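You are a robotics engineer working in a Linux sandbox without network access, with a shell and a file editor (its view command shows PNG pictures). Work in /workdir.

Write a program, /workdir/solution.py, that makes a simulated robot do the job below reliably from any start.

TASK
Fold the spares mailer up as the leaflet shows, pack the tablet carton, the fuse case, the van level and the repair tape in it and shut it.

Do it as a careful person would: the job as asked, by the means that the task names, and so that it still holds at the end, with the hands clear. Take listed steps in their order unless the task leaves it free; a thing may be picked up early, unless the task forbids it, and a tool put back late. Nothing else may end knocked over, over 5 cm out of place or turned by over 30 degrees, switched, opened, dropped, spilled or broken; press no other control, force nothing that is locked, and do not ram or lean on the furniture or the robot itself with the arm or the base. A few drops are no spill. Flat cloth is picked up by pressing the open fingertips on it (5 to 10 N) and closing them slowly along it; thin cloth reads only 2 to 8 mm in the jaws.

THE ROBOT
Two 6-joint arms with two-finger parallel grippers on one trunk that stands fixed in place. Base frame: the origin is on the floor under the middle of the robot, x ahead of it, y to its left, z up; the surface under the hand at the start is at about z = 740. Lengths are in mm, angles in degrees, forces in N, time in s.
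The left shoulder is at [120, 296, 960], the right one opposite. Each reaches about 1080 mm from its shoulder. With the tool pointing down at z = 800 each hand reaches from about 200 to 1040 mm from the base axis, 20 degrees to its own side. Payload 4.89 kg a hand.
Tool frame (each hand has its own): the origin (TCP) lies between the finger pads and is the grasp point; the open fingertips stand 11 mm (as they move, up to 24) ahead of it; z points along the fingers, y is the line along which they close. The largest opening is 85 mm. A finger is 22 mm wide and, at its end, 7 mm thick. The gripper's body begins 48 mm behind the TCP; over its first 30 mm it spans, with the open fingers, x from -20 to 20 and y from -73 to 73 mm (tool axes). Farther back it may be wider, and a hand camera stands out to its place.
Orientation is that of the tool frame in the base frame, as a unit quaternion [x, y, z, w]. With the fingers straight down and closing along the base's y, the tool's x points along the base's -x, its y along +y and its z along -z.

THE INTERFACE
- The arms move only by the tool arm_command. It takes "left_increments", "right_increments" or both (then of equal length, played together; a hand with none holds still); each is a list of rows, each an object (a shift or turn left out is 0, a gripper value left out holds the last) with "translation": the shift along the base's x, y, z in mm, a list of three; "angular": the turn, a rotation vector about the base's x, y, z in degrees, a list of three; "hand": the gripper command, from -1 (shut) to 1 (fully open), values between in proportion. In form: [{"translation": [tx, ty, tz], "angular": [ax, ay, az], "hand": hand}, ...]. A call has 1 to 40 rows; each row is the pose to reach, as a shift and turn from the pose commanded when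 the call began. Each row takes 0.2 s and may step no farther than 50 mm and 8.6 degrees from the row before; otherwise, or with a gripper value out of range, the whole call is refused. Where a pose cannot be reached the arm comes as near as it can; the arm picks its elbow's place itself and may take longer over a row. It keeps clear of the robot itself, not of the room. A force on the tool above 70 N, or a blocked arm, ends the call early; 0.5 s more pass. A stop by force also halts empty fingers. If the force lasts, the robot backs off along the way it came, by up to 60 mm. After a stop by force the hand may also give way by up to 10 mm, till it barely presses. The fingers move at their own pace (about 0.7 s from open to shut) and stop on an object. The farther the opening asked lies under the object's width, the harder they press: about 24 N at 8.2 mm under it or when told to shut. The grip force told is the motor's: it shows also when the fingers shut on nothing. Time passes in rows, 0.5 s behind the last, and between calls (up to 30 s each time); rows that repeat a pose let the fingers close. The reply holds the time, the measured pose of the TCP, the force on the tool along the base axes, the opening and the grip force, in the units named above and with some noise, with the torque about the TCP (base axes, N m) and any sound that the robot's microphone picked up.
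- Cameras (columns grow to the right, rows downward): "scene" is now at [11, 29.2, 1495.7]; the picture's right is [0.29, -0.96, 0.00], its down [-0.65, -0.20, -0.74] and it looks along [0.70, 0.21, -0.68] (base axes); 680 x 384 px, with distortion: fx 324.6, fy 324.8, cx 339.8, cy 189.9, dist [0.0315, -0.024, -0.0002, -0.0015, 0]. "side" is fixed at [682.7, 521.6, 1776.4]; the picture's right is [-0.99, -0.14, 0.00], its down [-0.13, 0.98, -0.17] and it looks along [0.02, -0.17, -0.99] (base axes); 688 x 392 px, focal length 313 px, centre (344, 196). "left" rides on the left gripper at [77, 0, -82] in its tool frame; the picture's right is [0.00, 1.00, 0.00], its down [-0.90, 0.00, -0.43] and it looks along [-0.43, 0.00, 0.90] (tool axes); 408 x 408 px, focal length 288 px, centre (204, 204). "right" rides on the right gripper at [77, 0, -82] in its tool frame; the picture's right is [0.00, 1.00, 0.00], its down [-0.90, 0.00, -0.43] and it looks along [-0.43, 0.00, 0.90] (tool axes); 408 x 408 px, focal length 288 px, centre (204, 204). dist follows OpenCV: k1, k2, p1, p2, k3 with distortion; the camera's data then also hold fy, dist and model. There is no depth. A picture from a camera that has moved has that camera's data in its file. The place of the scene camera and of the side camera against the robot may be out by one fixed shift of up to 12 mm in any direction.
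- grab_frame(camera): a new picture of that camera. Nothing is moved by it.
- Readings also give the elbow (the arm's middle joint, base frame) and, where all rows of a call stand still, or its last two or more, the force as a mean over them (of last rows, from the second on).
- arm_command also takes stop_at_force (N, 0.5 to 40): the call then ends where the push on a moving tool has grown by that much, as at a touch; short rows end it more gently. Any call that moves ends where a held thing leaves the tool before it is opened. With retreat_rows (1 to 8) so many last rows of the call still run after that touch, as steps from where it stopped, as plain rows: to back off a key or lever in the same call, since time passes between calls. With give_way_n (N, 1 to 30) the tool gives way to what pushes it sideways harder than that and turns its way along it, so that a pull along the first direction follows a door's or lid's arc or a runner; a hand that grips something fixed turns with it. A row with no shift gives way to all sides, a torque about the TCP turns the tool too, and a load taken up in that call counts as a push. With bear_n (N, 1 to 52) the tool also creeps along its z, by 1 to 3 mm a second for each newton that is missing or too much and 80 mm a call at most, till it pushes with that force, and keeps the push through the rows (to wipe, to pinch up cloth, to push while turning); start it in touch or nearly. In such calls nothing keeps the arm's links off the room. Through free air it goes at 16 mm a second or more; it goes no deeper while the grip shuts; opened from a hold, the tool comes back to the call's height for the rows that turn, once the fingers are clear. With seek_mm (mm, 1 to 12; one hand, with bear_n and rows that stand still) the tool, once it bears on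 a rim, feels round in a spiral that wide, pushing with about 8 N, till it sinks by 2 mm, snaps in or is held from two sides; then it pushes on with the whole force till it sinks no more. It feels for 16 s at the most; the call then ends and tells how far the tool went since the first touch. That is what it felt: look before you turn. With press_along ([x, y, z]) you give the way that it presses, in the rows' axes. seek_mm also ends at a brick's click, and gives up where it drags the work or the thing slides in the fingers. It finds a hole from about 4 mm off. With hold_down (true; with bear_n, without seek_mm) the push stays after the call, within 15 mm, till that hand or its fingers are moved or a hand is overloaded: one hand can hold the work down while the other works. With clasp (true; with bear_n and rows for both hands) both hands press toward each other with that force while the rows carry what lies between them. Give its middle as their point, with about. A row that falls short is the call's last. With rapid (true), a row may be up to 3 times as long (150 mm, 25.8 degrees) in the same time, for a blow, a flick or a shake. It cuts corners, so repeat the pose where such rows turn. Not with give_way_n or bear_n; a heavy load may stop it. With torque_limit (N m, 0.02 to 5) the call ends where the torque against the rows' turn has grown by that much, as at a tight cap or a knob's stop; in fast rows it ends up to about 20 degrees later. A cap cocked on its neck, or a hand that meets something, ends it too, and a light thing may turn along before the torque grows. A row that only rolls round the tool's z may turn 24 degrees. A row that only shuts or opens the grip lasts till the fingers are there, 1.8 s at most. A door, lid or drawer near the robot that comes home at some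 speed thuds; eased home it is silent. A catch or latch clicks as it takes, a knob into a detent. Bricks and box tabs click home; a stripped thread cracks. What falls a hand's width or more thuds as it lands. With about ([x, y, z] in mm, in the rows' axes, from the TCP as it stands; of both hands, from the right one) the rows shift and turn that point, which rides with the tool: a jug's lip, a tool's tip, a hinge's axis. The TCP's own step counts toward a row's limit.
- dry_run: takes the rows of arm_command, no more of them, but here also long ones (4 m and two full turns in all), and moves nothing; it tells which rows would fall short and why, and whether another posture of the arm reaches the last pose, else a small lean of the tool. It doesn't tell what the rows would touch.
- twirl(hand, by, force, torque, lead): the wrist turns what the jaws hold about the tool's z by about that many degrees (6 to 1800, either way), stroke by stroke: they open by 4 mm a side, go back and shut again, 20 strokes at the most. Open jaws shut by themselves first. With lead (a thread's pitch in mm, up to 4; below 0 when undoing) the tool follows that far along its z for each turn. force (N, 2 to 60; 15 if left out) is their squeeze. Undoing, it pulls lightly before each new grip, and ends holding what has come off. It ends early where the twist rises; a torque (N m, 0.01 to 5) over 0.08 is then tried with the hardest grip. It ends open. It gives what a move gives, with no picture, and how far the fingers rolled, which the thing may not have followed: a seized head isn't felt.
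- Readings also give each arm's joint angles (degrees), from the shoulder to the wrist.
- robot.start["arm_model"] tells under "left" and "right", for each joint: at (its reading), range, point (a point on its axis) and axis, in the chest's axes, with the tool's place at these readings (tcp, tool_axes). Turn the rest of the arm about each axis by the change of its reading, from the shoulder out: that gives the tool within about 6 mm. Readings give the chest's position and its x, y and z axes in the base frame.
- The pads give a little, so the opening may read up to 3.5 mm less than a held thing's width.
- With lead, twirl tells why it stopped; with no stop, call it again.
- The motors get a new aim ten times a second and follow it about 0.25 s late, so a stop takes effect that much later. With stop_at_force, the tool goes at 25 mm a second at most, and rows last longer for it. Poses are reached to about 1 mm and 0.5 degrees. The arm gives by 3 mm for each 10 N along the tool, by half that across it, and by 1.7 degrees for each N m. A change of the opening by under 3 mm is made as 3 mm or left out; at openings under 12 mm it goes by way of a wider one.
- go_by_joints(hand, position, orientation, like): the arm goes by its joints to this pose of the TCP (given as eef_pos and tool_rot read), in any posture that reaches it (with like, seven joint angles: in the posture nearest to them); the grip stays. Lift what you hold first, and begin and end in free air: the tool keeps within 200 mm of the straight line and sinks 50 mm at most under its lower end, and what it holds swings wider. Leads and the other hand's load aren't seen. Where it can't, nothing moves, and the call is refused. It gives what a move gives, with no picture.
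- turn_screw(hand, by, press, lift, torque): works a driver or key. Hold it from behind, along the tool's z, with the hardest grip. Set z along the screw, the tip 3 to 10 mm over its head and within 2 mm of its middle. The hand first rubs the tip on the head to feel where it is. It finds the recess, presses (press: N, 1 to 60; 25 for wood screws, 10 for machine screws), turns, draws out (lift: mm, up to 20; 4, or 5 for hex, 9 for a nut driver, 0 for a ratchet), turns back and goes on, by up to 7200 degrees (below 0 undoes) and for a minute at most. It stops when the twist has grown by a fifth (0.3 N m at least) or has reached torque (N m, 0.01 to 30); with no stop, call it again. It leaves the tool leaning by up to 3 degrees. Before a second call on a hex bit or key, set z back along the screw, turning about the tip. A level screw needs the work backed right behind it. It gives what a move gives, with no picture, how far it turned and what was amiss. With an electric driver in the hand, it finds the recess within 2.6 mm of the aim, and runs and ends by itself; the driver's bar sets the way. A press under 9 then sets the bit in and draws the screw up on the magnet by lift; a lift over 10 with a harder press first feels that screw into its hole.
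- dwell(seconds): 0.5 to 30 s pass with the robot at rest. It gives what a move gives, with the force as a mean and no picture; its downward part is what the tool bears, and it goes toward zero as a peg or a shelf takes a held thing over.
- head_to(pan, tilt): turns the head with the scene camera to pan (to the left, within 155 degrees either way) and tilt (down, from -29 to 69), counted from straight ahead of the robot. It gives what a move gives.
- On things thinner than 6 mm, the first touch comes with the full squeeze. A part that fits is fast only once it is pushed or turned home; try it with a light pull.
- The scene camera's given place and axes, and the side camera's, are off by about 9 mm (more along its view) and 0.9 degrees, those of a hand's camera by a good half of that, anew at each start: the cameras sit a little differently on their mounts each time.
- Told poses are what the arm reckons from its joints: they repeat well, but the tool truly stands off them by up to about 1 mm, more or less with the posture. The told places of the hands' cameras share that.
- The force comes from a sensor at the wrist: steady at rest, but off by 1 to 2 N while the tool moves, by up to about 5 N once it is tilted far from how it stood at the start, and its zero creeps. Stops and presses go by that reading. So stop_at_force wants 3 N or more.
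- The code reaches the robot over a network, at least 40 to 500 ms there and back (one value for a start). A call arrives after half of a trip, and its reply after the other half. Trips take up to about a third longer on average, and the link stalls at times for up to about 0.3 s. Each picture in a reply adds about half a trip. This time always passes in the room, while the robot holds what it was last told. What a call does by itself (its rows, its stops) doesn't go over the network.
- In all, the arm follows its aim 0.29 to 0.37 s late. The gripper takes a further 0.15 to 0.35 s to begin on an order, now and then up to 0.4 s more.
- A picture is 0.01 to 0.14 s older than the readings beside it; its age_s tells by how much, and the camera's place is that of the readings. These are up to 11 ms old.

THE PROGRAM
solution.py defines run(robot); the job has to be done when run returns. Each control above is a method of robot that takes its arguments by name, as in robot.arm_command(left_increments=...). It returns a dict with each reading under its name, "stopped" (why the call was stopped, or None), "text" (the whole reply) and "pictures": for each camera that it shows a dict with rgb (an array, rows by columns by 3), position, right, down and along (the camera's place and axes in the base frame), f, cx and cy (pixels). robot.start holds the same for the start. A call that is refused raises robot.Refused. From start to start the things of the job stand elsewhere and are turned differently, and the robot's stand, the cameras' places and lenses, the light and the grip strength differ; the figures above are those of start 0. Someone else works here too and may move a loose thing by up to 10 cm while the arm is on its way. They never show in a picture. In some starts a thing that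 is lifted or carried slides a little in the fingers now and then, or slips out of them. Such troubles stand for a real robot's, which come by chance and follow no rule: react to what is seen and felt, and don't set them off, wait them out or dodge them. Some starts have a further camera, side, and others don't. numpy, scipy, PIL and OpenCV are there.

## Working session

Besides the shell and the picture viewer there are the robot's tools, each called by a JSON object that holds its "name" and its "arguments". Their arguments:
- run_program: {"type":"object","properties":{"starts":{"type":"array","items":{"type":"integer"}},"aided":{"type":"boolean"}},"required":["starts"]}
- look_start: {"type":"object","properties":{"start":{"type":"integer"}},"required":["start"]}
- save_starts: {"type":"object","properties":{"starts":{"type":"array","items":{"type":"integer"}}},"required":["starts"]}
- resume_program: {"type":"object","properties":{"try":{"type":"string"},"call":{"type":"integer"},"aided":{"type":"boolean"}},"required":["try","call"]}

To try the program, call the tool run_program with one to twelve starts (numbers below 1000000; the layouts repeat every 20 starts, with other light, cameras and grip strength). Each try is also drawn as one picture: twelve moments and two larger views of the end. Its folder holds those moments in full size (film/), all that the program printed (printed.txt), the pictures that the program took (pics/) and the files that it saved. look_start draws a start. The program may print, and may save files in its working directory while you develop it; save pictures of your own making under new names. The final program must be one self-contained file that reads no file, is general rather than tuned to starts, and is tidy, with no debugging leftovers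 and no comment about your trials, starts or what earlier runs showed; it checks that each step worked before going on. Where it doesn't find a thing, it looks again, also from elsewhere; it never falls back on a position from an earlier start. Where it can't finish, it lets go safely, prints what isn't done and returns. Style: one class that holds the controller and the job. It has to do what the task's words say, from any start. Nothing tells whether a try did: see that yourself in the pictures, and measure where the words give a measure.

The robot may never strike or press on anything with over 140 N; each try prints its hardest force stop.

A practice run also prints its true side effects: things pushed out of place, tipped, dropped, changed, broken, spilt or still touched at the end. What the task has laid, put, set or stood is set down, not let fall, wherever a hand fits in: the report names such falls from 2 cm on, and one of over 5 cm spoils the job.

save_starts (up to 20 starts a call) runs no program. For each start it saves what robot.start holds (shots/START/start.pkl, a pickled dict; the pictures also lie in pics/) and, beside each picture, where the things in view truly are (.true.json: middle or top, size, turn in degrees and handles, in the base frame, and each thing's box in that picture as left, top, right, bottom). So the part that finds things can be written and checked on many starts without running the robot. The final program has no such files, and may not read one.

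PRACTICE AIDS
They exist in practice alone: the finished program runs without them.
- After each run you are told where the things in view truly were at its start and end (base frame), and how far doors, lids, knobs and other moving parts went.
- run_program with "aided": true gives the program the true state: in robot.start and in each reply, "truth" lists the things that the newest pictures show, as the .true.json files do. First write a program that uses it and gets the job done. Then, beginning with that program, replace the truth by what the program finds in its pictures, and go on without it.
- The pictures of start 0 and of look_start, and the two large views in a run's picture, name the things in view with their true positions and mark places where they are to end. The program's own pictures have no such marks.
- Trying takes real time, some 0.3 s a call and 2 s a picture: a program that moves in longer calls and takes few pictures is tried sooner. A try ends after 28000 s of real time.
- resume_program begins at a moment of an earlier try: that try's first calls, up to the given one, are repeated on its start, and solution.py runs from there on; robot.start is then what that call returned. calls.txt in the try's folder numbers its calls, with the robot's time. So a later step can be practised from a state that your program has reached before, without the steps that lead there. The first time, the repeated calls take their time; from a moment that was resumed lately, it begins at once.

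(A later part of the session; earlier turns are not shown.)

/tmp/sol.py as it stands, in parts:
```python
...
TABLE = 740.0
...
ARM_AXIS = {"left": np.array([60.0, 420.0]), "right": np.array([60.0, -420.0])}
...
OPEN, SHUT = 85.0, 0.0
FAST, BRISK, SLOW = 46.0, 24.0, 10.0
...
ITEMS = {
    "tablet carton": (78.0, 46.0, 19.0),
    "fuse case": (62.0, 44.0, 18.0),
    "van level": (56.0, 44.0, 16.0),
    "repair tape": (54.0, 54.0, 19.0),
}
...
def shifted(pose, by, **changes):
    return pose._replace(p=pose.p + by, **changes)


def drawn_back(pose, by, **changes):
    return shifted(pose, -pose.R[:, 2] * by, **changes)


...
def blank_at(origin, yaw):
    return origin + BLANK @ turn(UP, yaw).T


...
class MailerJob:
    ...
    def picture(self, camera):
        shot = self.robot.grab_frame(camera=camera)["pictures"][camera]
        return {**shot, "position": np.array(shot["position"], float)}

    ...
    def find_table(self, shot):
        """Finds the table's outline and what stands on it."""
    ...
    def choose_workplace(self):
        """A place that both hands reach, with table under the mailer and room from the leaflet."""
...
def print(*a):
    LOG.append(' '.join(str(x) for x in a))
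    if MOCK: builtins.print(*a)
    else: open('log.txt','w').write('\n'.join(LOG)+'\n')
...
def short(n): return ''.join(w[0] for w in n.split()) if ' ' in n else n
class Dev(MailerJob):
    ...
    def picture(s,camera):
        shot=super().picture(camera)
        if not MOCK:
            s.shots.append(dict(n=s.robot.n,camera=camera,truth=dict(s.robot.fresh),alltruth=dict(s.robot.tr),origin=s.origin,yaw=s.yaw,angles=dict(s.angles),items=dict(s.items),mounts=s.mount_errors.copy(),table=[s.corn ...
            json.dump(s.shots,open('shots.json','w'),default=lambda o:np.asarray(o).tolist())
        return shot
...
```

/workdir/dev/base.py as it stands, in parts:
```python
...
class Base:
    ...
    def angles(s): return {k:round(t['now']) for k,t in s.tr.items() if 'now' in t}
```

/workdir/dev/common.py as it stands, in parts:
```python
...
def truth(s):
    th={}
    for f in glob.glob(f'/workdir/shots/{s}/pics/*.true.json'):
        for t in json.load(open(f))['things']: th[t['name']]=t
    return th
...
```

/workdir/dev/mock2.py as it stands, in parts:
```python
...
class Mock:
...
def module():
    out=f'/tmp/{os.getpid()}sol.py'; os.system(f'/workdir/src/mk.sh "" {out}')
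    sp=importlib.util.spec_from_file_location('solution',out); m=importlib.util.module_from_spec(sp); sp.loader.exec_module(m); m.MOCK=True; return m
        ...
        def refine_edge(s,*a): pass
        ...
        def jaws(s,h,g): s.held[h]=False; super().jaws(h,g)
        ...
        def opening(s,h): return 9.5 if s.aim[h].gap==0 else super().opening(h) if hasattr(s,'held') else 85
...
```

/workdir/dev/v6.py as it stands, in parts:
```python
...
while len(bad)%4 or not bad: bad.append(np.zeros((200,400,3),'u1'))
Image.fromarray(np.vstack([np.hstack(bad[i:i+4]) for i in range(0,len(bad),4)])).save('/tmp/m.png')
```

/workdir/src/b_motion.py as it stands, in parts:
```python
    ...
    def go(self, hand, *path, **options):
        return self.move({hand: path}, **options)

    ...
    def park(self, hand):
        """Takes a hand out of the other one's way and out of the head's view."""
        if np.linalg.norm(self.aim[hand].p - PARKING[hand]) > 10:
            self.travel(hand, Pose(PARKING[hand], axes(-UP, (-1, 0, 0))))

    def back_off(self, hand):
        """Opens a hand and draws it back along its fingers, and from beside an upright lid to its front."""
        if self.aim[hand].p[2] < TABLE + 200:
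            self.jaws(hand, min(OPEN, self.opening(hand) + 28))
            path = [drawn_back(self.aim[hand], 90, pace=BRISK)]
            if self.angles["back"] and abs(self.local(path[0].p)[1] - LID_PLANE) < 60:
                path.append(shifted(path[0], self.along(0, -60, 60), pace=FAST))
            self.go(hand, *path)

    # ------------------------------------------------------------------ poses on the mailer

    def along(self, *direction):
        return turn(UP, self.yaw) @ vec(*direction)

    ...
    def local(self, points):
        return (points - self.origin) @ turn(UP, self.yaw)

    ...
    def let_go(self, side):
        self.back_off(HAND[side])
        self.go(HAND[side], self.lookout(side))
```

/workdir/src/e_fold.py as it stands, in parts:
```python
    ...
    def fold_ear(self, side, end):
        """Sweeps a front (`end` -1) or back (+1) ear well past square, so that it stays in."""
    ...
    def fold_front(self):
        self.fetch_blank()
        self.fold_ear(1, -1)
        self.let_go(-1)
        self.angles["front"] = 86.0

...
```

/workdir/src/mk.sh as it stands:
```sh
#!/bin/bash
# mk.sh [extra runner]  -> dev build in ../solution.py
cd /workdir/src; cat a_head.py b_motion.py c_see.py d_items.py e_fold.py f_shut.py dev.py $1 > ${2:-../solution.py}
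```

```bash
cd /workdir/dev; cat mock2.py; cat common.py; cat geo.py | head -80; cat data.py
```

```text
import sys,pickle,importlib.util,numpy as np,glob,os
sys.path.insert(0,'/workdir/dev')
from geo import Arm,gripper,pdist,Rot,A,rz,unit
from common import truth,load as loadpic
from mock import old,segd
from scipy.spatial import cKDTree as K
class Mock:
    class Refused(Exception): pass
    def __init__(s,n,verbose=1):
        s.start=pickle.load(open(f'/workdir/shots/{n}/start.pkl','rb')); s.T=truth(n); s.v=verbose; s.start.pop('truth',0)
        s.arm={h:Arm(h,s.start) for h in('left','right')}; s.q={h:a.q0.copy() for h,a in s.arm.items()}
        s.cmd={h:a.fk(a.q0)[:2] for h,a in s.arm.items()}; s.g={h:85. for h in s.arm}; s.t=0; s.job=None; s.n=0; s.pics=0
        L=s.T['leaflet']; a,b=np.meshgrid(np.linspace(-210,210,43),np.linspace(-1,1,34)); R=rz(L['yaw'])
        s.leaf=K(A(L['centre'])+np.c_[a.ravel(),96*b.ravel(),132*b.ravel()]@R.T)
    def state(s,stopped=None):
        o={'t':s.t,'stopped':stopped,'text':'','pictures':{}}
        for h in s.arm:
            p,R=s.cmd[h]; o[h+'_eef_pos']=list(p); o[h+'_tool_rot']=list(Rot.from_matrix(R).as_quat()); o[h+'_grip_width']=round(max(s.g[h],2.5),1); o[h+'_wrist_force']=[0,0,0]; o[h+'_grasp_force']=20
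        return o
    def arm_command(s,left_increments=None,right_increments=None,**kw):
        s.n+=1; inc={h:r for h,r in(('left',left_increments),('right',right_increments)) if r}; N=len(next(iter(inc.values()))); assert N<=40 and all(len(r)==N for r in inc.values())
        base=dict(s.cmd); msg={}; touch={}; stop=None; j=s.job
        f=sys._getframe(); names=[]
        while f:
            if f.f_code.co_filename.endswith('sol.py') and f.f_code.co_name not in('call','move','go','run','jaws','f','insist','<genexpr>'): names.append(f'{f.f_code.co_name}:{f.f_lineno}')
            f=f.f_back
        nm=' '.join(names)
        if 'stop_at_force' in kw and not nm.startswith('pick'): N=max(1,N-3); stop=f'stopped in row {N}: as much as was asked'
        def worst(k,v,i):
            if k not in msg or v<msg[k][0]: msg[k]=(round(float(v),1),i)
        for i in range(N):
            for h,r in inc.items():
                p=base[h][0]+r[i]['translation']; R=Rot.from_rotvec(r[i]['angular'],degrees=True).as_matrix()@base[h][1]
                dp=np.linalg.norm(p-s.cmd[h][0]); da=np.linalg.norm(Rot.from_matrix(R@s.cmd[h][1].T).as_rotvec(degrees=True))
                assert dp<=50 and da<=8.6,(dp,da,names)
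                q,e=s.arm[h].ik(p,R,s.q[h]); dq=abs(q-s.q[h]).max(); s.q[h]=q; s.cmd[h]=(p,R); s.g[h]=(r[i]['hand']+1)*42.5
                if e>1: worst(h+' IK',-e,i)
                if dq>25: worst(h+' jump',-dq,i)
                m=np.minimum(q-s.arm[h].lim[:,0],s.arm[h].lim[:,1]-q)
                if m.min()<6: worst(f'{h} limit{m.argmin()}',m.min(),i)
                if abs(np.sin(np.radians(q[4])))<.2: worst(h+' sing',abs(np.sin(np.radians(q[4])))*57,i)
                H=gripper(s.g[h])@R.T+p
                if j.corner is not None:
                    low=H[H[:,2]<746]
                    if len(low):
                        low=low[j.inside_table(low)>-5]
                        if len(low) and low[:,2].min()<742 and 'rub' not in nm: worst(h+' table',low[:,2].min()-740,i)
                    if s.v>1 and j.origin is not None:
                        L=(H-j.origin)@rz(j.yaw); L=L[(L[:,2]<235)&(abs(L[:,0])<235)&(L[:,1]>-130)&(L[:,1]<290)]
                        if len(L):
                            for k,d in pdist(L,{old(k):v for k,v in j.angles.items()}).items():
                                if d<4: touch.setdefault(h[0]+':'+k,[]).append(i)
            C={h:s.arm[h].capsules(s.q[h]) for h in s.arm}
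            d=min(segd(a,b,c,e)-r1-r2 for a,b,r1 in C['left'][2:] for c,e,r2 in C['right'][2:])
            if d<25: worst('arms',d,i)
            if np.linalg.norm(s.cmd['left'][0]-s.cmd['right'][0])<320:
                Hs=[gripper(s.g[h])[::5]@s.cmd[h][1].T+s.cmd[h][0] for h in s.arm]; d=K(Hs[0]).query(Hs[1],distance_upper_bound=30)[0].min()
                if d<20: worst('hands',d,i)
            for h in inc:
                for a,b,r in C[h][2:5]:
                    z=min(a[2],b[2])-r-740
                    if z<30: worst(h+' wristlow',z,i)
                    for w in a+(b-a)*np.linspace(0,1,5)[:,None]:
                        if w[0]-r<100 and abs(w[1])-r<150: worst(h+' trunk',w[0]-r,i)
                if j.corner is not None:
                    G=gripper(s.g[h])[::7]
                    P=np.vstack([np.c_[a+(b-a)*np.linspace(0,1,10)[:,None],np.full(10,r+8)] for a,b,r in C[h][2:]]+[np.c_[G@s.cmd[h][1].T+s.cmd[h][0],np.zeros(len(G))]])
                    d=(s.leaf.query(P[:,:3],distance_upper_bound=120)[0]-P[:,3]).min()
                    if d<25: worst(h+' leaflet',d,i)
                    if j.origin is not None and j.angles['back'] and not j.angles['lid'] and 'raise_back' not in nm and 'shut_lid' not in nm:
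                        Q=np.vstack([np.c_[a+(b-a)*np.linspace(0,1,10)[:,None],np.full(10,r+5)] for a,b,r in C[h][1:5]]); L=(Q[:,:3]-j.origin)@rz(j.yaw)
                        d=min((np.linalg.norm(np.maximum(abs(L-c)-e,0),axis=1)-Q[:,3]).min() for c,e in((A(0,58,110),A(84,4,111)),(A(0,58,110),A(135,4,53)),(A(0,0,30),A(100,58,30))))
                        if d<15: worst(h+' armbox',d,i)
                    d=(j.depth-(P[:,:3]-j.corner)@j.inward-P[:,3]).min()
                    if d<20: worst(h+' wall',d,i)
        s.t+=N*.2+.9
        touch={k:v for k,v in touch.items() if s.v>2 or not any(w in names[0] for w in('roll_side','fold_ear','_front_wall','raise_back','rub','fetch_blank','latch','crease_flap','shut_lid','pinch'))}
        if s.v and (msg or touch): print('      call',s.n,N,names[:3],msg,{k:(v[0],v[-1]) for k,v in touch.items()})
        return s.state(stop)
    def grab_frame(s,camera):
        s.t+=.4; s.pics+=1; return {'pictures':{camera:s.start['pictures'][camera]},'text':''}
    def head_to(s,**k): s.t+=1.5; return s.state()
    def dwell(s,seconds): s.t+=seconds+.4; return s.state()
def module():
    out=f'/tmp/{os.getpid()}sol.py'; os.system(f'/workdir/src/mk.sh "" {out}')
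    sp=importlib.util.spec_from_file_location('solution',out); m=importlib.util.module_from_spec(sp); sp.loader.exec_module(m); m.MOCK=True; return m
if __name__=='__main__':
    m=module(); v=int(sys.argv[1]); os.system('/workdir/src/mk.sh "" /tmp/sol.py')
    class J(m.MailerJob):
        def __init__(s,r): super().__init__(r); r.job=s; s.held={}
        def mount_error(s,*a): return np.zeros(6)
        def refine_edge(s,*a): pass
        def search_mailer(s,*a): M=s.robot.T['spares mailer']; return A(*M['centre'][:2],740),M['yaw']
        def track(s,shot): s.view=(shot,0); return True
        def crease_angle(s,n,*a): return s.angles[n]
        def spot_item(s,shot,n,*a): t=s.robot.T[n]; return A(*t['centre'][:2],740),t['yaw']
        def sight(s,*a): return True
        def hold_of(s,n,h,e): s.look(h); return e
        def lies_in_mailer(s,*a): return True
        def holds(s,h): return True
        def jaws(s,h,g): s.held[h]=False; super().jaws(h,g)
        def pinch(s,h,w): s.jaws(h,0.); s.held[h]=True
        def pinches(s,h): return s.held.get(h)
        def opening(s,h): return 9.5 if s.aim[h].gap==0 else super().opening(h) if hasattr(s,'held') else 85
        def latch_side_wall(s,side): s.held[m.HAND[side]]=True; super().latch_side_wall(side)
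        def take_readings(s,r): s.readings=r; s.clicks=2
        def set_aside(s,n):
            a=s.items[n][0]; super().set_aside(n); print('   aside',m.short(n),a[:2],'->',s.items[n][0][:2],end='\n' if v>1 else '')
        def twist(s,a): super().twist(a); print('   twist %.0f clear %.0f'%(a,s.clearance(m.blank_at(s.origin,s.yaw))),end='')
        def slide(s,a): super().slide(a); print('   slide %.0f clear %.0f'%(a,s.clearance(m.blank_at(s.origin,s.yaw))),end='')
        def turn_front_wall(s,a,b,c):
            if b==90 and a<90: print('   route clear %.0f'%min(s.clearance(m.blank_at(*p)) for p in s.route(s.workplace,-90)),s.workplace[:2])
            super().turn_front_wall(a,b,c)
    J.opening=lambda s,h:(9.5 if s.aim[h].gap==0 else s.readings[h+'_grip_width']) if hasattr(s,'held') else 85
    for n in sys.argv[2:]:
        r=Mock(int(n),v); print('== start',n); j=J(r); j.run(); print('calls',r.n,'pics',r.pics,'t',round(r.t))
import numpy as np, cv2, json, glob, pickle
from PIL import Image
def project(p,P):
    P=np.asarray(P,float); d=P-np.array(p['position'])
    z=d@np.array(p['along']); zz=np.where(z>1,z,1)
    x=d@np.array(p['right'])/zz; y=d@np.array(p['down'])/zz
    ok=z>1
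    if 'dist' in p:
        k1,k2,p1,p2,k3=p['dist']; r2=x*x+y*y; ok=ok&(r2<2.0)
        g=1+k1*r2+k2*r2**2+k3*r2**3
        x,y=x*g+2*p1*x*y+p2*(r2+2*x*x), y*g+p1*(r2+2*y*y)+2*p2*x*y
    u=p['f']*x+p['cx']; v=p.get('fy',p['f'])*y+p['cy']
    return np.where(ok,u,-1e4),np.where(ok,v,-1e4)
def truth(s):
    th={}
    for f in glob.glob(f'/workdir/shots/{s}/pics/*.true.json'):
        for t in json.load(open(f))['things']: th[t['name']]=t
    return th
def load(path):
    p=json.load(open(path.replace('.png','.json'))); p['rgb']=np.array(Image.open(path).convert('RGB')); return p
import numpy as np, pickle, cv2
from scipy.spatial.transform import Rotation as Rot
from PIL import Image
from base import A,unit,rz,rot,frame
np.set_printoptions(suppress=True,precision=1,linewidth=160)
START=pickle.load(open('/workdir/shots/0/start.pkl','rb'))
class Arm:
    def __init__(s,h,st=START):
        m=st['arm_model'][h]; i=[0,1,3,4,5,6]
        s.q0=A(m['at'])[i]; s.lim=A(m['range'])[i]; s.pt=A(m['point'])[i]+A(0,0,960); s.ax=A(m['axis'])[i]; s.ax/=np.linalg.norm(s.ax,axis=1)[:,None]
        s.tcp=A(m['tcp'])+A(0,0,960); s.R=Rot.from_matrix(A(m['tool_axes']).T).as_matrix()
    def fk(s,q):
        R=np.eye(3); t=np.zeros(3); P=[];X=[]
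        Rs=Rot.from_rotvec(s.ax*np.radians(q-s.q0)[:,None]).as_matrix()
        for p,a,r in zip(s.pt,s.ax,Rs):
            P.append(R@p+t); X.append(R@a); t=R@(p-r@p)+t; R=R@r
        return R@s.tcp+t,R@s.R,np.array(P),np.array(X)
    def ik(s,p,R,q,n=30):
        q=q.copy()
        for _ in range(n):
            t,T,P,X=s.fk(q); e=np.r_[p-t,200*Rot.from_matrix(R@T.T).as_rotvec()]
            if np.linalg.norm(e)<.05: break
            J=np.vstack([np.cross(X,t-P).T,200*X.T]); d=np.degrees(J.T@np.linalg.solve(J@J.T+25*np.eye(6),e))
            q=np.clip(q+d*min(1,15/abs(d).max()),s.lim[:,0],s.lim[:,1])
        return q,np.linalg.norm(e)
    def capsules(s,q):
        t,T,P,X=s.fk(q); sh=P[1]; ax=X[1]; sg=np.sign((P[2]-P[1])@ax)
        el=P[2]; w1=P[3]; w2=P[4]; w3=P[5]; el2=el+ax*((w1-el)@ax)
        return [(sh,el,58),(el,el2,58),(el2,w1,45),(w1-unit(w2-w1)*10,w2,42),(w2-unit(w3-w2)*45,w3,42),(w3-T[:,2]*140,t-T[:,2]*100,42)]
def tiplen(g): return 24.3-13.3*(g/85)**2.1
def boxpts(lo,hi,h=3):
    g=[np.linspace(a,b,max(2,int(np.ceil((b-a)/h))+1)) for a,b in zip(lo,hi)]
    P=np.stack(np.meshgrid(*g,indexing='ij'),-1).reshape(-1,3)
    return P[((P==A(lo))|(P==A(hi))).any(1)]
def link(a,b,r,w,h=3):
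    a,b=A(a),A(b); L=np.linalg.norm(b-a); u=(b-a)/L
    P=boxpts((-w,-r*.7,-r),(w,L+r*.7,r),h)
    return np.c_[P[:,0],a[0]+u[0]*P[:,1]-u[1]*P[:,2],a[1]+u[1]*P[:,1]+u[0]*P[:,2]]
_c={}
def gripper(g):
    g=round(g)
    if g in _c: return _c[g]
    L=tiplen(g); y=g/2
    kn=A(y+25,L-50); el=A(62+4*g/85,-71-10*g/85)
    F=[boxpts((-11,y,L-38),(11,y+6.3,L),2),boxpts((-7.5,y+6,L-42),(7.5,y+13.5,L-7),2.5),link((y+7.5,L-45),kn,6.5,13),link(kn,el,6.5,17,4),link((y+7.5,L-45),(13,-78),6.5,19,4),link(el,(31,-84),6,10,4)]
    F=np.vstack(F); F=np.vstack([F,F*A(1,-1,1)])
    B=[boxpts((-17,-18,-80),(17,18,-56),5)]
    for z in range(-68,-200,-6):
        a=np.linspace(0,2*np.pi,36,endpoint=False); r=min(39,22+(-68-z)*.8); B.append(np.c_[r*np.cos(a),r*np.sin(a),a*0+z])
    C=boxpts((-14,-17,-34),(14,17,0),4)@np.array([[.9026,0,.4305],[0,1,0],[-.4305,0,.9026]])+A(77,0,-82)
    _c[g]=np.vstack([F]+B+[C,boxpts((-54,-21,-128),(-30,21,-83),4),boxpts((35,-6,-125),(75,6,-105),5)]); return _c[g]
def hand(p,R,g): return gripper(g)@R.T+p
# panel: parent, pivot(x,y), outward direction, outline
def mir(P): return [(-x,y) for x,y in P]
def sym(P): return P+mir(P)[::-1]
PAN={'base':(None,(0,0),(0,0),sym([(98.2,-56.5),(98.2,56.5)])),
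 'front':('base',(0,-56.5),(0,-1),sym([(95,-56.5),(95,-114.5)])),
 'back':('base',(0,56.5),(0,1),sym([(95,56.5),(95,114.8)])),
 'lid':('back',(0,114.8),(0,1),sym([(87,114.8),(87,224.2)])),
 'tuck':('lid',(0,224.2),(0,1),sym([(84,224.2),(84,255),(78,270),(64,276)]))}
for s_,n in ((1,'R'),(-1,'L')):
    f=(lambda P:P) if s_>0 else mir
    ear=[(95,59.5),(145,59.5),(145,100),(122,113),(95,113)]
    PAN['fe'+n]=('front',(95*s_,0),(s_,0),f([(x,-y) for x,y in ear])); PAN['be'+n]=('back',(95*s_,0),(s_,0),f(ear))
    PAN['out'+n]=('base',(98.2*s_,0),(s_,0),f([(98.2,-58),(156.3,-58),(156.3,58),(98.2,58)]))
    PAN['top'+n]=('out'+n,(156.3*s_,0),(s_,0),f([(156.3,-55),(163.1,-55),(163.1,55),(156.3,55)]))
    PAN['in'+n]=('top'+n,(163.1*s_,0),(s_,0),f([(163.1,-54),(220,-52),(220,52),(163.1,54)]))
    PAN['wing'+n]=('lid',(87*s_,0),(s_,0),f([(87,118),(103,123),(118,138),(135,166),(135,206),(87,218)]))
def panels(ang):
    T={}
    for n,(par,pv,out,P) in PAN.items():
        if par is None: T[n]=(np.eye(3),np.zeros(3)); continue
        r=rot(np.cross((*out,0),(0,0,1)),ang.get(n,0)); p=A(*pv,1.5); R,t=T[par]
        T[n]=(R@r,R@(p-r@p)+t)
    return T
def pdist(pts,ang,names=None):
    out={}
    for n,(R,t) in panels(ang).items():
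        if names and n not in names: continue
        q=(pts-t)@R; P=A(PAN[n][3]); E=np.roll(P,-1,0)-P
import json,glob,numpy as np
from common import load
def shots(run):
    S=json.load(open(f'/workdir/runs/{run}/shots.json')); F=sorted(glob.glob(f'/workdir/runs/{run}/pics/*.png')); F=[f for f in F if '/000_' not in f][-len(S):]
    for s,f in zip(S,F): s['file']=f; assert f.endswith(s['camera']+'.png')
    return S
import importlib.util,pickle,os,time
def module():
    os.system('/workdir/dev/mk.sh /dev/null /tmp/sol.py')
    sp=importlib.util.spec_from_file_location('solution','/tmp/sol.py'); m=importlib.util.module_from_spec(sp); sp.loader.exec_module(m); m.MOCK=True; return m
def job(m):
    class R: start=pickle.load(open('/workdir/shots/0/start.pkl','rb'))
    return m.MailerJob(R)
def pic(s):
    p=load(s['file'])
    for k in('position','right','down','along'): p[k]=np.array(p[k],float)
    return p
R21=[f'021_start{n}' for n in (20,21,23,24,26,29,32,34,38,39)]
np.set_printoptions(suppress=True,precision=1,linewidth=200)
```

```bash
cd /workdir/dev; python3 -c "
from common import *
for n in range(20):
    T=truth(n); print(n,[k for k in T if 'mailer' not in k and k not in ('tablet carton','fuse case','van level','repair tape')], {k:T['leaflet'][k] for k in T.get('leaflet',{}) if k in('centre','size','yaw')})
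"; ls /workdir/shots/0/pics; cat mock.py | head -20
```

```text
0 [] {}
1 [] {}
2 [] {}
3 [] {}
4 ['leaflet'] {'centre': [740.0, -310.0, 873.0], 'size': [420.0, 193.0, 265.0], 'yaw': -178.0}
5 [] {}
6 [] {}
7 [] {}
8 [] {}
9 ['leaflet'] {'centre': [881.0, -301.0, 873.0], 'size': [420.0, 193.0, 265.0], 'yaw': -178.0}
10 [] {}
11 [] {}
12 [] {}
13 [] {}
14 [] {}
15 [] {}
16 [] {}
17 [] {}
18 [] {}
19 [] {}
000_left.json
000_left.png
000_left.true.json
000_right.json
000_right.png
000_right.true.json
000_scene.json
000_scene.png
000_scene.true.json
000_side.json
000_side.png
000_side.true.json
import sys,pickle,importlib.util,numpy as np,glob,os
sys.path.insert(0,'/workdir/dev')
from geo import Arm,gripper,pdist,Rot,A,rz,unit
from common import truth
OLD={'front ear':'fe','back ear':'be','outer wall':'out','wall top':'top','inner wall':'in','wing':'wing'}
def old(n):
    w=n.split(' ',1); return OLD[w[1]]+w[0][0].upper() if len(w)>1 else n
def segd(a,b,c,d):
    t=np.linspace(0,1,12)[:,None]; P=a+(b-a)*t; Q=c+(d-c)*t; return np.linalg.norm(P[:,None]-Q,axis=2).min()
class Mock:
    mock=1
    class Refused(Exception): pass
    def __init__(s,n,verbose=1):
        s.start=pickle.load(open(f'/workdir/shots/{n}/start.pkl','rb')); s.T=truth(n); s.start['truth']=list(s.T.values()); s.v=verbose
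        s.arm={h:Arm(h,s.start) for h in('left','right')}; s.q={h:a.q0.copy() for h,a in s.arm.items()}
        s.cmd={h:a.fk(a.q0)[:2] for h,a in s.arm.items()}; s.g={h:85. for h in s.arm}; s.t=0; s.job=None; s.n=0; s.F={h:0 for h in s.arm}; s.bad=[]
    def state(s,stopped=None):
        o={'t':s.t,'stopped':stopped,'text':'','pictures':{}}; j=s.job
        for h in s.arm:
            p,R=s.cmd[h]; o[h+'_eef_pos']=list(p); o[h+'_tool_rot']=list(Rot.from_matrix(R).as_quat()); o[h+'_grip_width']=round(max(s.g[h],2.5),1); o[h+'_wrist_force']=[0,0,s.F[h]]; o[h+'_grasp_force']=20
```

View /workdir/shots/0/pics/000_scene.png

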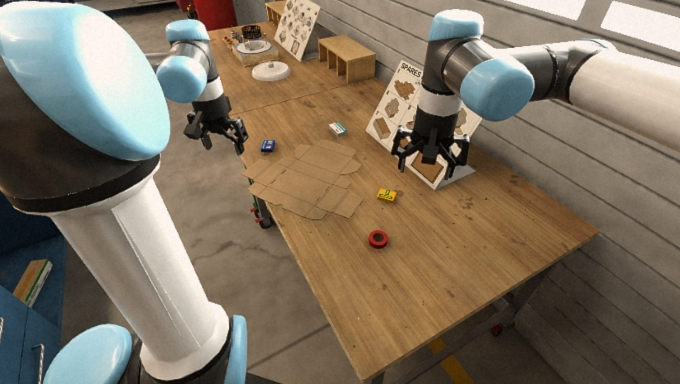

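View /workdir/shots/9/pics/000_scene.png

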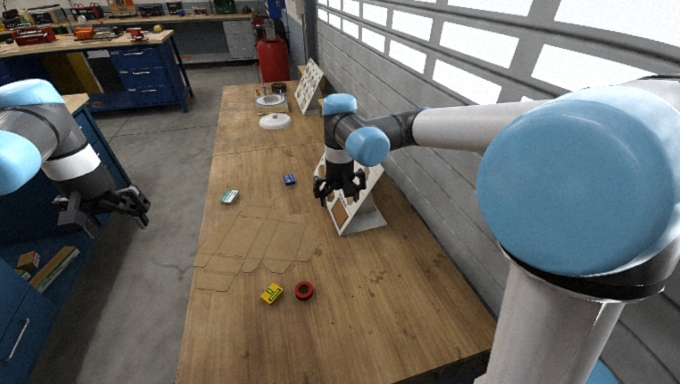

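```bash
cd /workdir/dev; python3 - <<'E'
s=open('mock2.py').read()
s=s.replace("""        L=s.T['leaflet']; a,b=np.meshgrid(np.linspace(-210,210,43),np.linspace(-1,1,34)); R=rz(L['yaw'])
        s.leaf=K(A(L['centre'])+np.c_[a.ravel(),96*b.ravel(),132*b.ravel()]@R.T)
""","""    def leaflet(s):
        j=s.job; P=j.fixtures.data[:-1]; P=P[:len(P)//5]; u=(P-j.corner[:2])@j.edge[:2]; v=(P-j.corner[:2])@j.inward[:2]
        k=(v>330)&(u<1150); v0=np.percentile(v[k],1); k&=v<v0+50; u0,u1=u[k].min(),u[k].max()
        if s.v>1 or 1: print('   leaflet u %.0f %.0f v %.0f'%(u0,u1,v0))
        a,b=np.meshgrid(np.linspace(u0,max(u1,u0+420),43),np.linspace(0,1,34)); a=a.ravel()[:,None]; b=b.ravel()[:,None]
        s.leaf=K(j.corner+a*j.edge+(v0+150*b)*j.inward+b*A(0,0,265))
""")
s=s.replace("        def refine_edge(s,*a): pass\n","        def refine_edge(s,*a): pass\n        def find_table(s,shot): super().find_table(shot); s.robot.leaflet()\n")
open('mock2.py','w').write(s)
E
time python3 mock2.py 2 0 2>&1 | tail -80
```

```text
== start 0
   leaflet u 390 865 v 532
   slide 66 clear 34   aside vl [775. 108.] -> [ 660. -240.]
   aside rt [590.  99.] -> [ 780. -220.]
      call 61 6 ['fetch_blank:1038', 'fold_front:1192', 'fold:1222'] {'left wristlow': (28.2, 5)} {}
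      call 62 1 ['fetch_blank:1039', 'fold_front:1192', 'fold:1222'] {'left wristlow': (28.2, 0)} {}
   route clear 57 [520.   0.]
      call 63 16 ['turn_front_wall:1008', 'fetch_blank:1040', 'fold_front:1192'] {'left wristlow': (28.2, 0)} {}
      call 74 4 ['back_off:414', 'let_go:449', 'fold_front:1194'] {'hands': (1.0, 3)} {}
      call 75 12 ['let_go:450', 'fold_front:1194', 'fold:1222'] {'hands': (12.0, 0)} {}
   aside tc [1110.  373.] -> [660. 240.]
      call 116 23 ['roll_side_wall:1188', 'fold_right_side:1207', 'fold:1225'] {'right armbox': (7.7, 22)} {}
      call 117 12 ['latch_side_wall:1164', 'roll_side_wall:1189', 'fold_right_side:1207'] {'right armbox': (7.1, 2)} {}
      call 118 8 ['latch_side_wall:1169', 'roll_side_wall:1189', 'fold_right_side:1207'] {'right armbox': (8.1, 3)} {}
      call 128 10 ['roll_side_wall:1184', 'fold_left_side:1216', 'fold:1225'] {'right armbox': (10.5, 9)} {}
      call 130 3 ['roll_side_wall:1187', 'fold_left_side:1216', 'fold:1225'] {'right armbox': (8.1, 2)} {}
      call 131 23 ['roll_side_wall:1188', 'fold_left_side:1216', 'fold:1225'] {'left armbox': (7.8, 22)} {}
      call 132 12 ['latch_side_wall:1164', 'roll_side_wall:1189', 'fold_left_side:1216'] {'left armbox': (7.1, 0)} {}
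      call 133 8 ['latch_side_wall:1169', 'roll_side_wall:1189', 'fold_left_side:1216'] {'left armbox': (8.2, 0)} {}
      call 134 1 ['back_off:410', 'let_go:449', 'fold_left_side:1217'] {'right armbox': (8.1, 0)} {'r:lid': (0, 0), 'r:tuck': (0, 0), 'r:wingR': (0, 0)}
      call 135 6 ['back_off:414', 'let_go:449', 'fold_left_side:1217'] {'right armbox': (8.1, 0)} {'r:lid': (0, 1), 'r:tuck': (0, 3), 'r:wingR': (0, 0)}
      call 137 1 ['back_off:410', 'let_go:449', 'fold_left_side:1218'] {'left armbox': (8.2, 0)} {'l:lid': (0, 0), 'l:tuck': (0, 0), 'l:wingL': (0, 0)}
      call 138 6 ['back_off:414', 'let_go:449', 'fold_left_side:1218'] {'left armbox': (8.2, 0)} {'l:lid': (0, 1), 'l:tuck': (0, 3), 'l:wingL': (0, 0)}
      call 155 9 ['set_down:835', 'stow:927', 'pack:944'] {} {'l:inL': (7, 8), 'l:base': (8, 8), 'l:topL': (8, 8)}
      call 156 1 ['set_down:838', 'stow:927', 'pack:944'] {} {'l:base': (0, 0), 'l:topL': (0, 0), 'l:inL': (0, 0)}
      call 157 5 ['set_down:839', 'stow:927', 'pack:944'] {} {'l:inL': (0, 0)}
      call 174 9 ['set_down:835', 'stow:927', 'pack:944'] {} {'l:base': (8, 8), 'l:inR': (8, 8)}
      call 175 1 ['set_down:838', 'stow:927', 'pack:944'] {} {'l:base': (0, 0), 'l:topR': (0, 0), 'l:inR': (0, 0)}
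      call 214 1 ['set_down:838', 'stow:927', 'pack:944'] {} {'r:topR': (0, 0), 'r:inR': (0, 0)}
      call 221 1 ['fold_tuck_flap:1259', 'shut:1318'] {} {'l:lid': (0, 0), 'l:wingL': (0, 0)}
      call 235 1 ['fold_wing:1272', 'shut:1320'] {} {'r:front': (0, 0)}
      call 245 4 ['back_off:414', 'let_go:449', 'fold_wing:1281'] {} {'r:tuck': (2, 2)}
      call 246 11 ['let_go:450', 'fold_wing:1281', 'shut:1320'] {} {'r:tuck': (0, 2)}
      call 251 1 ['fold_wing:1272', 'shut:1320'] {} {'l:front': (0, 0)}
      call 261 4 ['back_off:414', 'let_go:449', 'fold_wing:1281'] {} {'l:tuck': (2, 2)}
      call 262 11 ['let_go:450', 'fold_wing:1281', 'shut:1320'] {} {'l:tuck': (0, 2)}
The mailer is folded, packed and shut.
calls 274 pics 60 t 694
real	0m14.508s
user	0m14.466s
sys	0m0.044s
```

```bash
cd /workdir/src; python3 - <<'E'
s=open('b_motion.py').read()
old=s[s.index('    def back_off'):s.index('    # ------------------------------------------------------------------ poses on the mailer')]
new='''    def back_off(self, hand):
        """Opens a hand, draws it back along its fingers and then forward, away from an upright lid."""
        if self.aim[hand].p[2] < TABLE + 200:
            self.jaws(hand, min(OPEN, self.opening(hand) + 28))
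            steep = self.aim[hand].R[2, 2] < -0.85
            path = [drawn_back(self.aim[hand], 55 if steep else 90, pace=BRISK)]
            if self.angles["back"] and abs(self.local(path[0].p)[1]) < 120:
                path.append(shifted(path[0], self.along(0, -60, 60), pace=FAST))
            self.go(hand, *path)

'''
s=s.replace(old,new); open('b_motion.py','w').write(s)
s=open('e_fold.py').read()
s=s.replace("""        self.fold_ear(1, -1)
        self.let_go(-1)""","""        self.fold_ear(1, -1)
        self.park("right")
        self.let_go(-1)""")
open('e_fold.py','w').write(s)
E
cd ../dev; (python3 mock2.py 1 0 1 2 3 4 5 6 7 8 9 > /tmp/m1.txt 2>&1 &) ; python3 mock2.py 1 10 11 12 13 14 15 16 17 18 19 > /tmp/m2.txt 2>&1; sleep 8; cat /tmp/m1.txt /tmp/m2.txt | grep -v -E "armbox': \((7|8|10|11|9)\.[0-9], [0-9]+\)\} \{\}|wristlow': \(2[5-9]" | cut -c1-260
```

```text
== start 0
   leaflet u 390 865 v 532
   route clear 57 [520.   0.]
The mailer is folded, packed and shut.
calls 274 pics 60 t 694
== start 1
   leaflet u 335 799 v 457
   slide 80 clear 92   aside vl [657. 154.] -> [ 620. -220.]   aside rt [651.  17.] -> [ 740. -200.]   route clear 35 [480.  20.]
The mailer is folded, packed and shut.
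calls 286 pics 62 t 713
== start 2
   leaflet u 378 649 v 508
   slide 80 clear 111   aside vl [583.  65.] -> [ 660. -220.]   aside rt [775.  46.] -> [ 780. -200.]   route clear 49 [510.  10.]
Trying again: the tablet carton is out of reach.
Trying again: the tablet carton is out of reach.
Stopped: the tablet carton is out of reach.  Not done: folding the mailer, packing it, shutting it.
calls 89 pics 24 t 222
== start 3
   leaflet u 331 733 v 515
   slide 80 clear -0   slide 73 clear -4   aside vl [601.  60.] -> [ 660. -200.]   aside rt [793.  46.] -> [ 700. -300.]      call 67 18 ['travel:400', 'fetch_blank:1038', 'fold_front:1193'] {'left limit2': (0.0, 12), 'left IK': (-104.8, 17), 'left jump': (-33
      call 68 6 ['fetch_blank:1039', 'fold_front:1193', 'fold:1224'] {'left IK': (-104.8, 0), 'left limit2': (0.0, 0), 'left limit3': (0.0, 1), 'left wristlow': (16.8, 5)} {}
      call 69 1 ['fetch_blank:1040', 'fold_front:1193', 'fold:1224'] {'left limit3': (2.0, 0), 'left wristlow': (16.8, 0)} {}
   route clear 54 [510.  30.]
      call 70 16 ['turn_front_wall:1009', 'fetch_blank:1041', 'fold_front:1193'] {'left limit3': (2.0, 0), 'left wristlow': (16.8, 0)} {}
The mailer is folded, packed and shut.
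calls 281 pics 61 t 710
== start 4
   leaflet u 688 860 v 410
   slide 75 clear 21   aside tc [1025.  -16.] -> [ 700. -100.]   aside vl [467. 126.] -> [ 360. -100.]   aside rt [ 583. -121.] -> [ 560. -100.]   route clear -0 [460.  80.]
Trying again: the fuse case is out of reach.
Trying again: the fuse case is out of reach.
Stopped: the fuse case is out of reach.  Not done: folding the mailer, packing it, shutting it.
calls 102 pics 26 t 254
== start 5
   leaflet u 349 928 v 474
   slide 80 clear 55   aside vl [542. 133.] -> [ 660. -200.]      call 45 9 ['travel:400', 'watch:473', 'pick:800'] {'right leaflet': (15.4, 8)} {}
      call 46 1 ['look:461', 'watch:474', 'pick:800'] {'right leaflet': (15.4, 0)} {}
      call 47 3 ['travel:400', 'pick:808', 'set_aside:874'] {'right leaflet': (7.9, 2)} {}
      call 48 2 ['pick:809', 'set_aside:874', 'clear_way:890'] {'right leaflet': (1.8, 1)} {}
      call 49 1 ['look:461', 'pick:810', 'set_aside:874'] {'right leaflet': (1.8, 0)} {}
      call 50 4 ['pick:814', 'set_aside:874', 'clear_way:890'] {'right leaflet': (1.1, 2)} {}
      call 51 1 ['pick:816', 'set_aside:874', 'clear_way:890'] {'right leaflet': (1.1, 0)} {}
      call 52 3 ['pick:817', 'set_aside:874', 'clear_way:890'] {'right leaflet': (1.6, 0)} {}
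      call 53 9 ['haul:830', 'set_aside:879', 'clear_way:890'] {'right leaflet': (-4.9, 2)} {}
   aside rt [844. -36.] -> [ 780. -240.]   route clear 45 [510.  40.]
The mailer is folded, packed and shut.
calls 286 pics 62 t 714
== start 6
   leaflet u 620 1092 v 447
   slide 80 clear 48   slide 14 clear 54      call 48 14 ['haul:830', 'set_aside:879', 'clear_way:890'] {'right wall': (19.3, 12)} {}
      call 49 5 ['set_down:836', 'set_aside:880', 'clear_way:890'] {'right wall': (19.3, 0)} {}
      call 50 1 ['set_down:839', 'set_aside:880', 'clear_way:890'] {'right wall': (19.3, 0)} {}
      call 51 5 ['set_down:840', 'set_aside:880', 'clear_way:890'] {'right wall': (19.3, 0)} {}
   aside vl [421.  -6.] -> [ 620. -320.]      call 52 11 ['travel:400', 'watch:473', 'pick:800'] {'right wall': (19.3, 0)} {}
   aside rt [610. -25.] -> [ 660. -140.]   route clear 57 [520. 100.]
      call 87 10 ['travel:400', 'pick:808', 'set_aside:874'] {'right leaflet': (-47.0, 9)} {}
      call 88 2 ['pick:809', 'set_aside:874', 'bring_nearer:905'] {'right leaflet': (-44.9, 0)} {}
      call 89 1 ['look:461', 'pick:810', 'set_aside:874'] {'right leaflet': (-44.2, 0)} {}
      call 90 4 ['pick:814', 'set_aside:874', 'bring_nearer:905'] {'right leaflet': (-45.7, 3)} {}
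      call 91 1 ['pick:816', 'set_aside:874', 'bring_nearer:905'] {'right leaflet': (-45.7, 0)} {}
      call 92 3 ['pick:817', 'set_aside:874', 'bring_nearer:905'] {'right leaflet': (-47.3, 1)} {}
      call 93 27 ['haul:830', 'set_aside:879', 'bring_nearer:905'] {'right leaflet': (-48.5, 1), 'right limit2': (3.1, 24)} {}
      call 94 5 ['set_down:836', 'set_aside:880', 'bring_nearer:905'] {'right limit2': (3.6, 0)} {}
      call 95 1 ['set_down:839', 'set_aside:880', 'bring_nearer:905'] {'right limit2': (4.6, 0)} {}
      call 96 5 ['set_down:840', 'set_aside:880', 'bring_nearer:905'] {'right limit2': (0.0, 4), 'right IK': (-21.8, 4)} {}
   aside tc [1019.  -23.] -> [340. -80.]      call 97 20 ['travel:400', 'watch:473', 'pick:800'] {'right limit2': (0.4, 0)} {}
Trying again: the fuse case is out of reach.
Trying again: the fuse case is out of reach.
Stopped: the fuse case is out of reach.  Not done: folding the mailer, packing it, shutting it.
calls 109 pics 27 t 271
== start 7
   leaflet u 399 976 v 455
   slide 73 clear -7   aside vl [572. 169.] -> [ 660. -200.]   aside rt [718.  73.] -> [ 700. -300.]   route clear 47 [510.  30.]
The mailer is folded, packed and shut.
calls 274 pics 60 t 695
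== start 8
   leaflet u 348 815 v 479
   slide 80 clear 1   slide 62 clear 1   aside vl [687. -17.] -> [ 640. -220.]   aside rt [698. 125.] -> [ 760. -160.]   route clear 49 [500.  50.]
The mailer is folded, packed and shut.
calls 293 pics 63 t 727
== start 9
   leaflet u 481 977 v 477
   twist 39 clear 29   slide 29 clear 42Trying again: the tablet carton is out of reach.
Trying again: the tablet carton is out of reach.
Trying again: the tablet carton is out of reach.
Trying again: the tablet carton is out of reach.
Trying again: the tablet carton is out of reach.
Trying again: the tablet carton is out of reach.
Trying again: the tablet carton is out of reach.
Trying again: the tablet carton is out of reach.
Trying again: the tablet carton is out of reach.
Trying again: the tablet carton is out of reach.
Trying again: the tablet carton is out of reach.
Stopped: the tablet carton is out of reach.  Not done: folding the mailer, packing it, shutting it.
calls 100 pics 30 t 224
== start 10
   leaflet u 394 826 v 500
   slide 80 clear 55   slide 69 clear 65   aside vl [706.  51.] -> [ 640. -200.]   aside rt [844.  96.] -> [ 760. -180.]   route clear 57 [500.  40.]
   aside fc [995. 547.] -> [640. 280.]Trying again: the tablet carton is out of reach.
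Trying again: the tablet carton is out of reach.
Stopped: the tablet carton is out of reach.  Not done: folding the mailer, packing it, shutting it.
calls 108 pics 27 t 264
== start 11
   leaflet u 556 887 v 470
   slide 80 clear 29   aside vl [673. 100.] -> [ 640. -180.]   aside rt [510. 144.] -> [ 780. -120.]   route clear 57 [490.  50.]
The mailer is folded, packed and shut.
calls 286 pics 62 t 717
== start 12
   leaflet u 334 968 v 475
   slide 77 clear 77   aside vl [ 727. -150.] -> [ 680. -280.]      call 48 2 ['pick:809', 'set_aside:874', 'clear_way:890'] {'right leaflet': (21.0, 1)} {}
      call 49 1 ['look:461', 'pick:810', 'set_aside:874'] {'right leaflet': (21.0, 0)} {}
      call 50 4 ['pick:814', 'set_aside:874', 'clear_way:890'] {'right leaflet': (5.0, 3)} {}
      call 51 1 ['pick:816', 'set_aside:874', 'clear_way:890'] {'right leaflet': (6.4, 0)} {}
      call 52 3 ['pick:817', 'set_aside:874', 'clear_way:890'] {'right leaflet': (10.5, 0)} {}
      call 53 13 ['haul:830', 'set_aside:879', 'clear_way:890'] {'right leaflet': (7.0, 3)} {}
   aside rt [923. -89.] -> [ 700. -380.]   route clear 55 [540. -50.]
The mailer is folded, packed and shut.
calls 286 pics 62 t 712
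== start 13
   leaflet u 372 635 v 426
   slide 79 clear 79   aside vl [488.  84.] -> [ 620. -160.]   aside rt [719.  77.] -> [ 740. -140.]   route clear 42 [480.  80.]
      call 79 11 ['travel:400', 'pick:808', 'set_aside:874'] {'left leaflet': (7.9, 10)} {}
      call 80 2 ['pick:809', 'set_aside:874', 'bring_nearer:905'] {'left leaflet': (1.1, 1)} {}
      call 81 1 ['look:461', 'pick:810', 'set_aside:874'] {'left leaflet': (1.1, 0)} {}
      call 82 4 ['pick:814', 'set_aside:874', 'bring_nearer:905'] {'left leaflet': (0.4, 0)} {}
      call 83 1 ['pick:816', 'set_aside:874', 'bring_nearer:905'] {'left leaflet': (0.5, 0)} {}
      call 84 3 ['pick:817', 'set_aside:874', 'bring_nearer:905'] {'left leaflet': (0.9, 1)} {}
      call 85 16 ['haul:830', 'set_aside:879', 'bring_nearer:905'] {'left leaflet': (1.4, 0)} {}
The mailer is folded, packed and shut.
calls 286 pics 62 t 714
== start 14
   leaflet u 347 806 v 492
   twist 45 clear -3   twist 39 clear 11   slide 79 clear 20   aside vl [649.  77.] -> [ 660. -160.]   aside rt [755.  73.] -> [ 780. -140.]   route clear 50 [520.  70.]
      call 93 11 ['travel:400', 'pick:808', 'set_aside:874'] {'left limit2': (5.6, 10)} {}
   aside tc [951. 621.] -> [660. 300.]      call 112 5 ['set_down:836', 'set_aside:880', 'bring_nearer:905'] {'left table': (2.0, 4)} {}
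The mailer is folded, packed and shut.
calls 300 pics 64 t 752
== start 15
   leaflet u 459 908 v 510
   slide 80 clear 47   aside vl [540. 170.] -> [ 640. -200.]   aside rt [679. 101.] -> [ 760. -180.]   route clear 55 [500.  30.]
   aside tc [1112.  329.] -> [640. 260.]      call 98 5 ['set_down:836', 'set_aside:880', 'bring_nearer:905'] {'left table': (1.7, 4)} {}
The mailer is folded, packed and shut.
calls 286 pics 62 t 718
== start 16
   leaflet u 486 1001 v 484
   slide 80 clear -8   slide 47 clear 13   aside vl [554. 102.] -> [ 640. -180.]   aside rt [698.  98.] -> [ 760. -160.]   route clear 57 [500.  60.]
The mailer is folded, packed and shut.
calls 293 pics 63 t 729
== start 17
   leaflet u 325 749 v 484
   slide 80 clear 8   slide 18 clear 21   aside fc [998. 443.] -> [600. 260.]   aside vl [627.  31.] -> [ 640. -180.]   aside rt [529. 146.] -> [ 760. -200.]   route clear -19 [500.  60.]
The mailer is folded, packed and shut.
calls 293 pics 63 t 729
== start 18
   leaflet u 385 863 v 475
   slide 80 clear 31   slide 80 clear 28   aside vl [549. 110.] -> [ 640. -180.]   aside rt [659.  -9.] -> [ 760. -160.]   route clear 57 [500.  60.]
The mailer is folded, packed and shut.
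calls 293 pics 63 t 728
== start 19
   leaflet u 333 785 v 513
   slide 80 clear 56   aside vl [682.  41.] -> [ 640. -220.]   aside rt [790.  48.] -> [ 760. -220.]   route clear 47 [490.  10.]
      call 86 5 ['set_down:836', 'set_aside:880', 'bring_nearer:905'] {'left table': (1.5, 4)} {}
The mailer is folded, packed and shut.
calls 286 pics 62 t 714
```

```bash
cd /workdir/dev; cat > lay.py <<'E'
from mock2 import *
import cv2
m=module(); ims=[]
for n in map(int,sys.argv[1:]):
    r=Mock(n,0); j=m.MailerJob(r); r.job=j; j.find_table(j.picture('scene')); r.leaflet(); j.workplace=j.choose_workplace()
    im=np.full((560,440,3),255,'u1'); px=lambda p:(int((800-p[1])/2.6),int((1300-p[0])/2.6))
    im=np.full((480,560,3),255,'u1')
    c=j.corner; P=[c,c+j.edge*1500,c+j.edge*1500+j.inward*j.depth,c+j.inward*j.depth]
    cv2.polylines(im,[np.array([px(p) for p in P])],1,(0,100,200))
    for p in j.fixtures.data[::9]: cv2.circle(im,px(p),0,(180,180,180))
    for p in r.leaf.data[::43*3].tolist()+r.leaf.data[:43].tolist()+r.leaf.data[42::43*3].tolist(): cv2.circle(im,px(p),1,(0,0,0))
    M=r.T['spares mailer']
    for p in m.blank_at(A(*M['centre'][:2],740),M['yaw']): cv2.circle(im,px(p),0,(0,80,140))
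    for p in m.blank_at(j.workplace,-90): cv2.circle(im,px(p),0,(0,200,0))
    o=[]
    for (k,(l,w,h)),col in zip(m.ITEMS.items(),((120,120,0),(255,0,0),(0,200,200),(0,0,255))):
        t=r.T[k]; Q=A(t['centre'])+np.array([(a*l/2,b*w/2,0) for a,b in((1,1),(1,-1),(-1,-1),(-1,1))])@rz(t['yaw']).T
        cv2.fillPoly(im,[np.array([px(p) for p in Q])],col)
        o.append('%s L%.0f R%.0f'%(m.short(k),*[np.linalg.norm(A(t['centre'][:2])-m.ARM_AXIS[h]) for h in('left','right')]))
    for h in m.ARM_AXIS: cv2.circle(im,px(m.ARM_AXIS[h]),int(920/2.6),(200,150,200))
    cv2.putText(im,str(n),(5,20),0,.7,(0,0,0)); print(n,o); ims.append(im)
while len(ims)%3: ims.append(ims[0]*0)
cv2.imwrite('/tmp/m.png',np.vstack([np.hstack(ims[i:i+3]) for i in range(0,len(ims),3)]))
E
python3 lay.py 0 1 3 5 7 8 11 12 14 15 16 18 19 | grep -v leaflet; python3 lay.py 2 4 6 9 10 13 17 5 12
```

```text
0 ['tc L1051 R1316', 'fc L885 R1341', 'vl L780 R889', 'rt L620 R742']
1 ['tc L970 R1425', 'fc L1030 R1351', 'vl L654 R828', 'rt L715 R735']
3 ['tc L1032 R1338', 'fc L858 R1206', 'vl L650 R723', 'rt L823 R869']
5 ['tc L958 R1276', 'fc L1038 R1359', 'vl L561 R734', 'rt L907 R873']
7 ['tc L1002 R1361', 'fc L887 R1256', 'vl L570 R780', 'rt L744 R822']
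8 ['tc L1003 R1265', 'fc L1013 R1414', 'vl L764 R745', 'rt L703 R839']
11 ['tc L909 R1323', 'fc L1042 R1350', 'vl L691 R804', 'rt L528 R722']
12 ['tc L1013 R1337', 'fc L1036 R1226', 'vl L877 R720', 'rt L1002 R924']
14 ['tc L913 R1370', 'fc L1041 R1368', 'vl L682 R771', 'rt L777 R852']
15 ['tc L1056 R1291', 'fc L1019 R1336', 'vl L541 R761', 'rt L696 R809']
16 ['tc L1033 R1370', 'fc L941 R1273', 'vl L588 R719', 'rt L715 R822']
18 ['tc L1038 R1410', 'fc L916 R1272', 'vl L579 R721', 'rt L737 R726']
19 ['tc L1009 R1384', 'fc L960 R1272', 'vl L728 R774', 'rt L819 R867']
   leaflet u 378 649 v 508
2 ['tc L1041 R1301', 'fc L1002 R1334', 'vl L632 R713', 'rt L807 R853']
   leaflet u 688 860 v 410
4 ['tc L1059 R1046', 'fc L1023 R1175', 'vl L502 R681', 'rt L752 R602']
   leaflet u 620 1092 v 447
6 ['tc L1056 R1038', 'fc L1056 R1167', 'vl L558 R549', 'rt L707 R677']
   leaflet u 481 977 v 477
9 ['tc L974 R1119', 'fc L1118 R1057', 'vl L582 R641', 'rt L634 R565']
   leaflet u 394 826 v 500
10 ['tc L1018 R1341', 'fc L944 R1345', 'vl L744 R799', 'rt L848 R939']
   leaflet u 372 635 v 426
13 ['tc L985 R1335', 'fc L1022 R1262', 'vl L544 R661', 'rt L743 R825']
   leaflet u 325 749 v 484
17 ['tc L1003 R1376', 'fc L938 R1275', 'vl L688 R724', 'rt L543 R735']
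   leaflet u 349 928 v 474
5 ['tc L958 R1276', 'fc L1038 R1359', 'vl L561 R734', 'rt L907 R873']
   leaflet u 334 968 v 475
12 ['tc L1013 R1337', 'fc L1036 R1226', 'vl L877 R720', 'rt L1002 R924']
```

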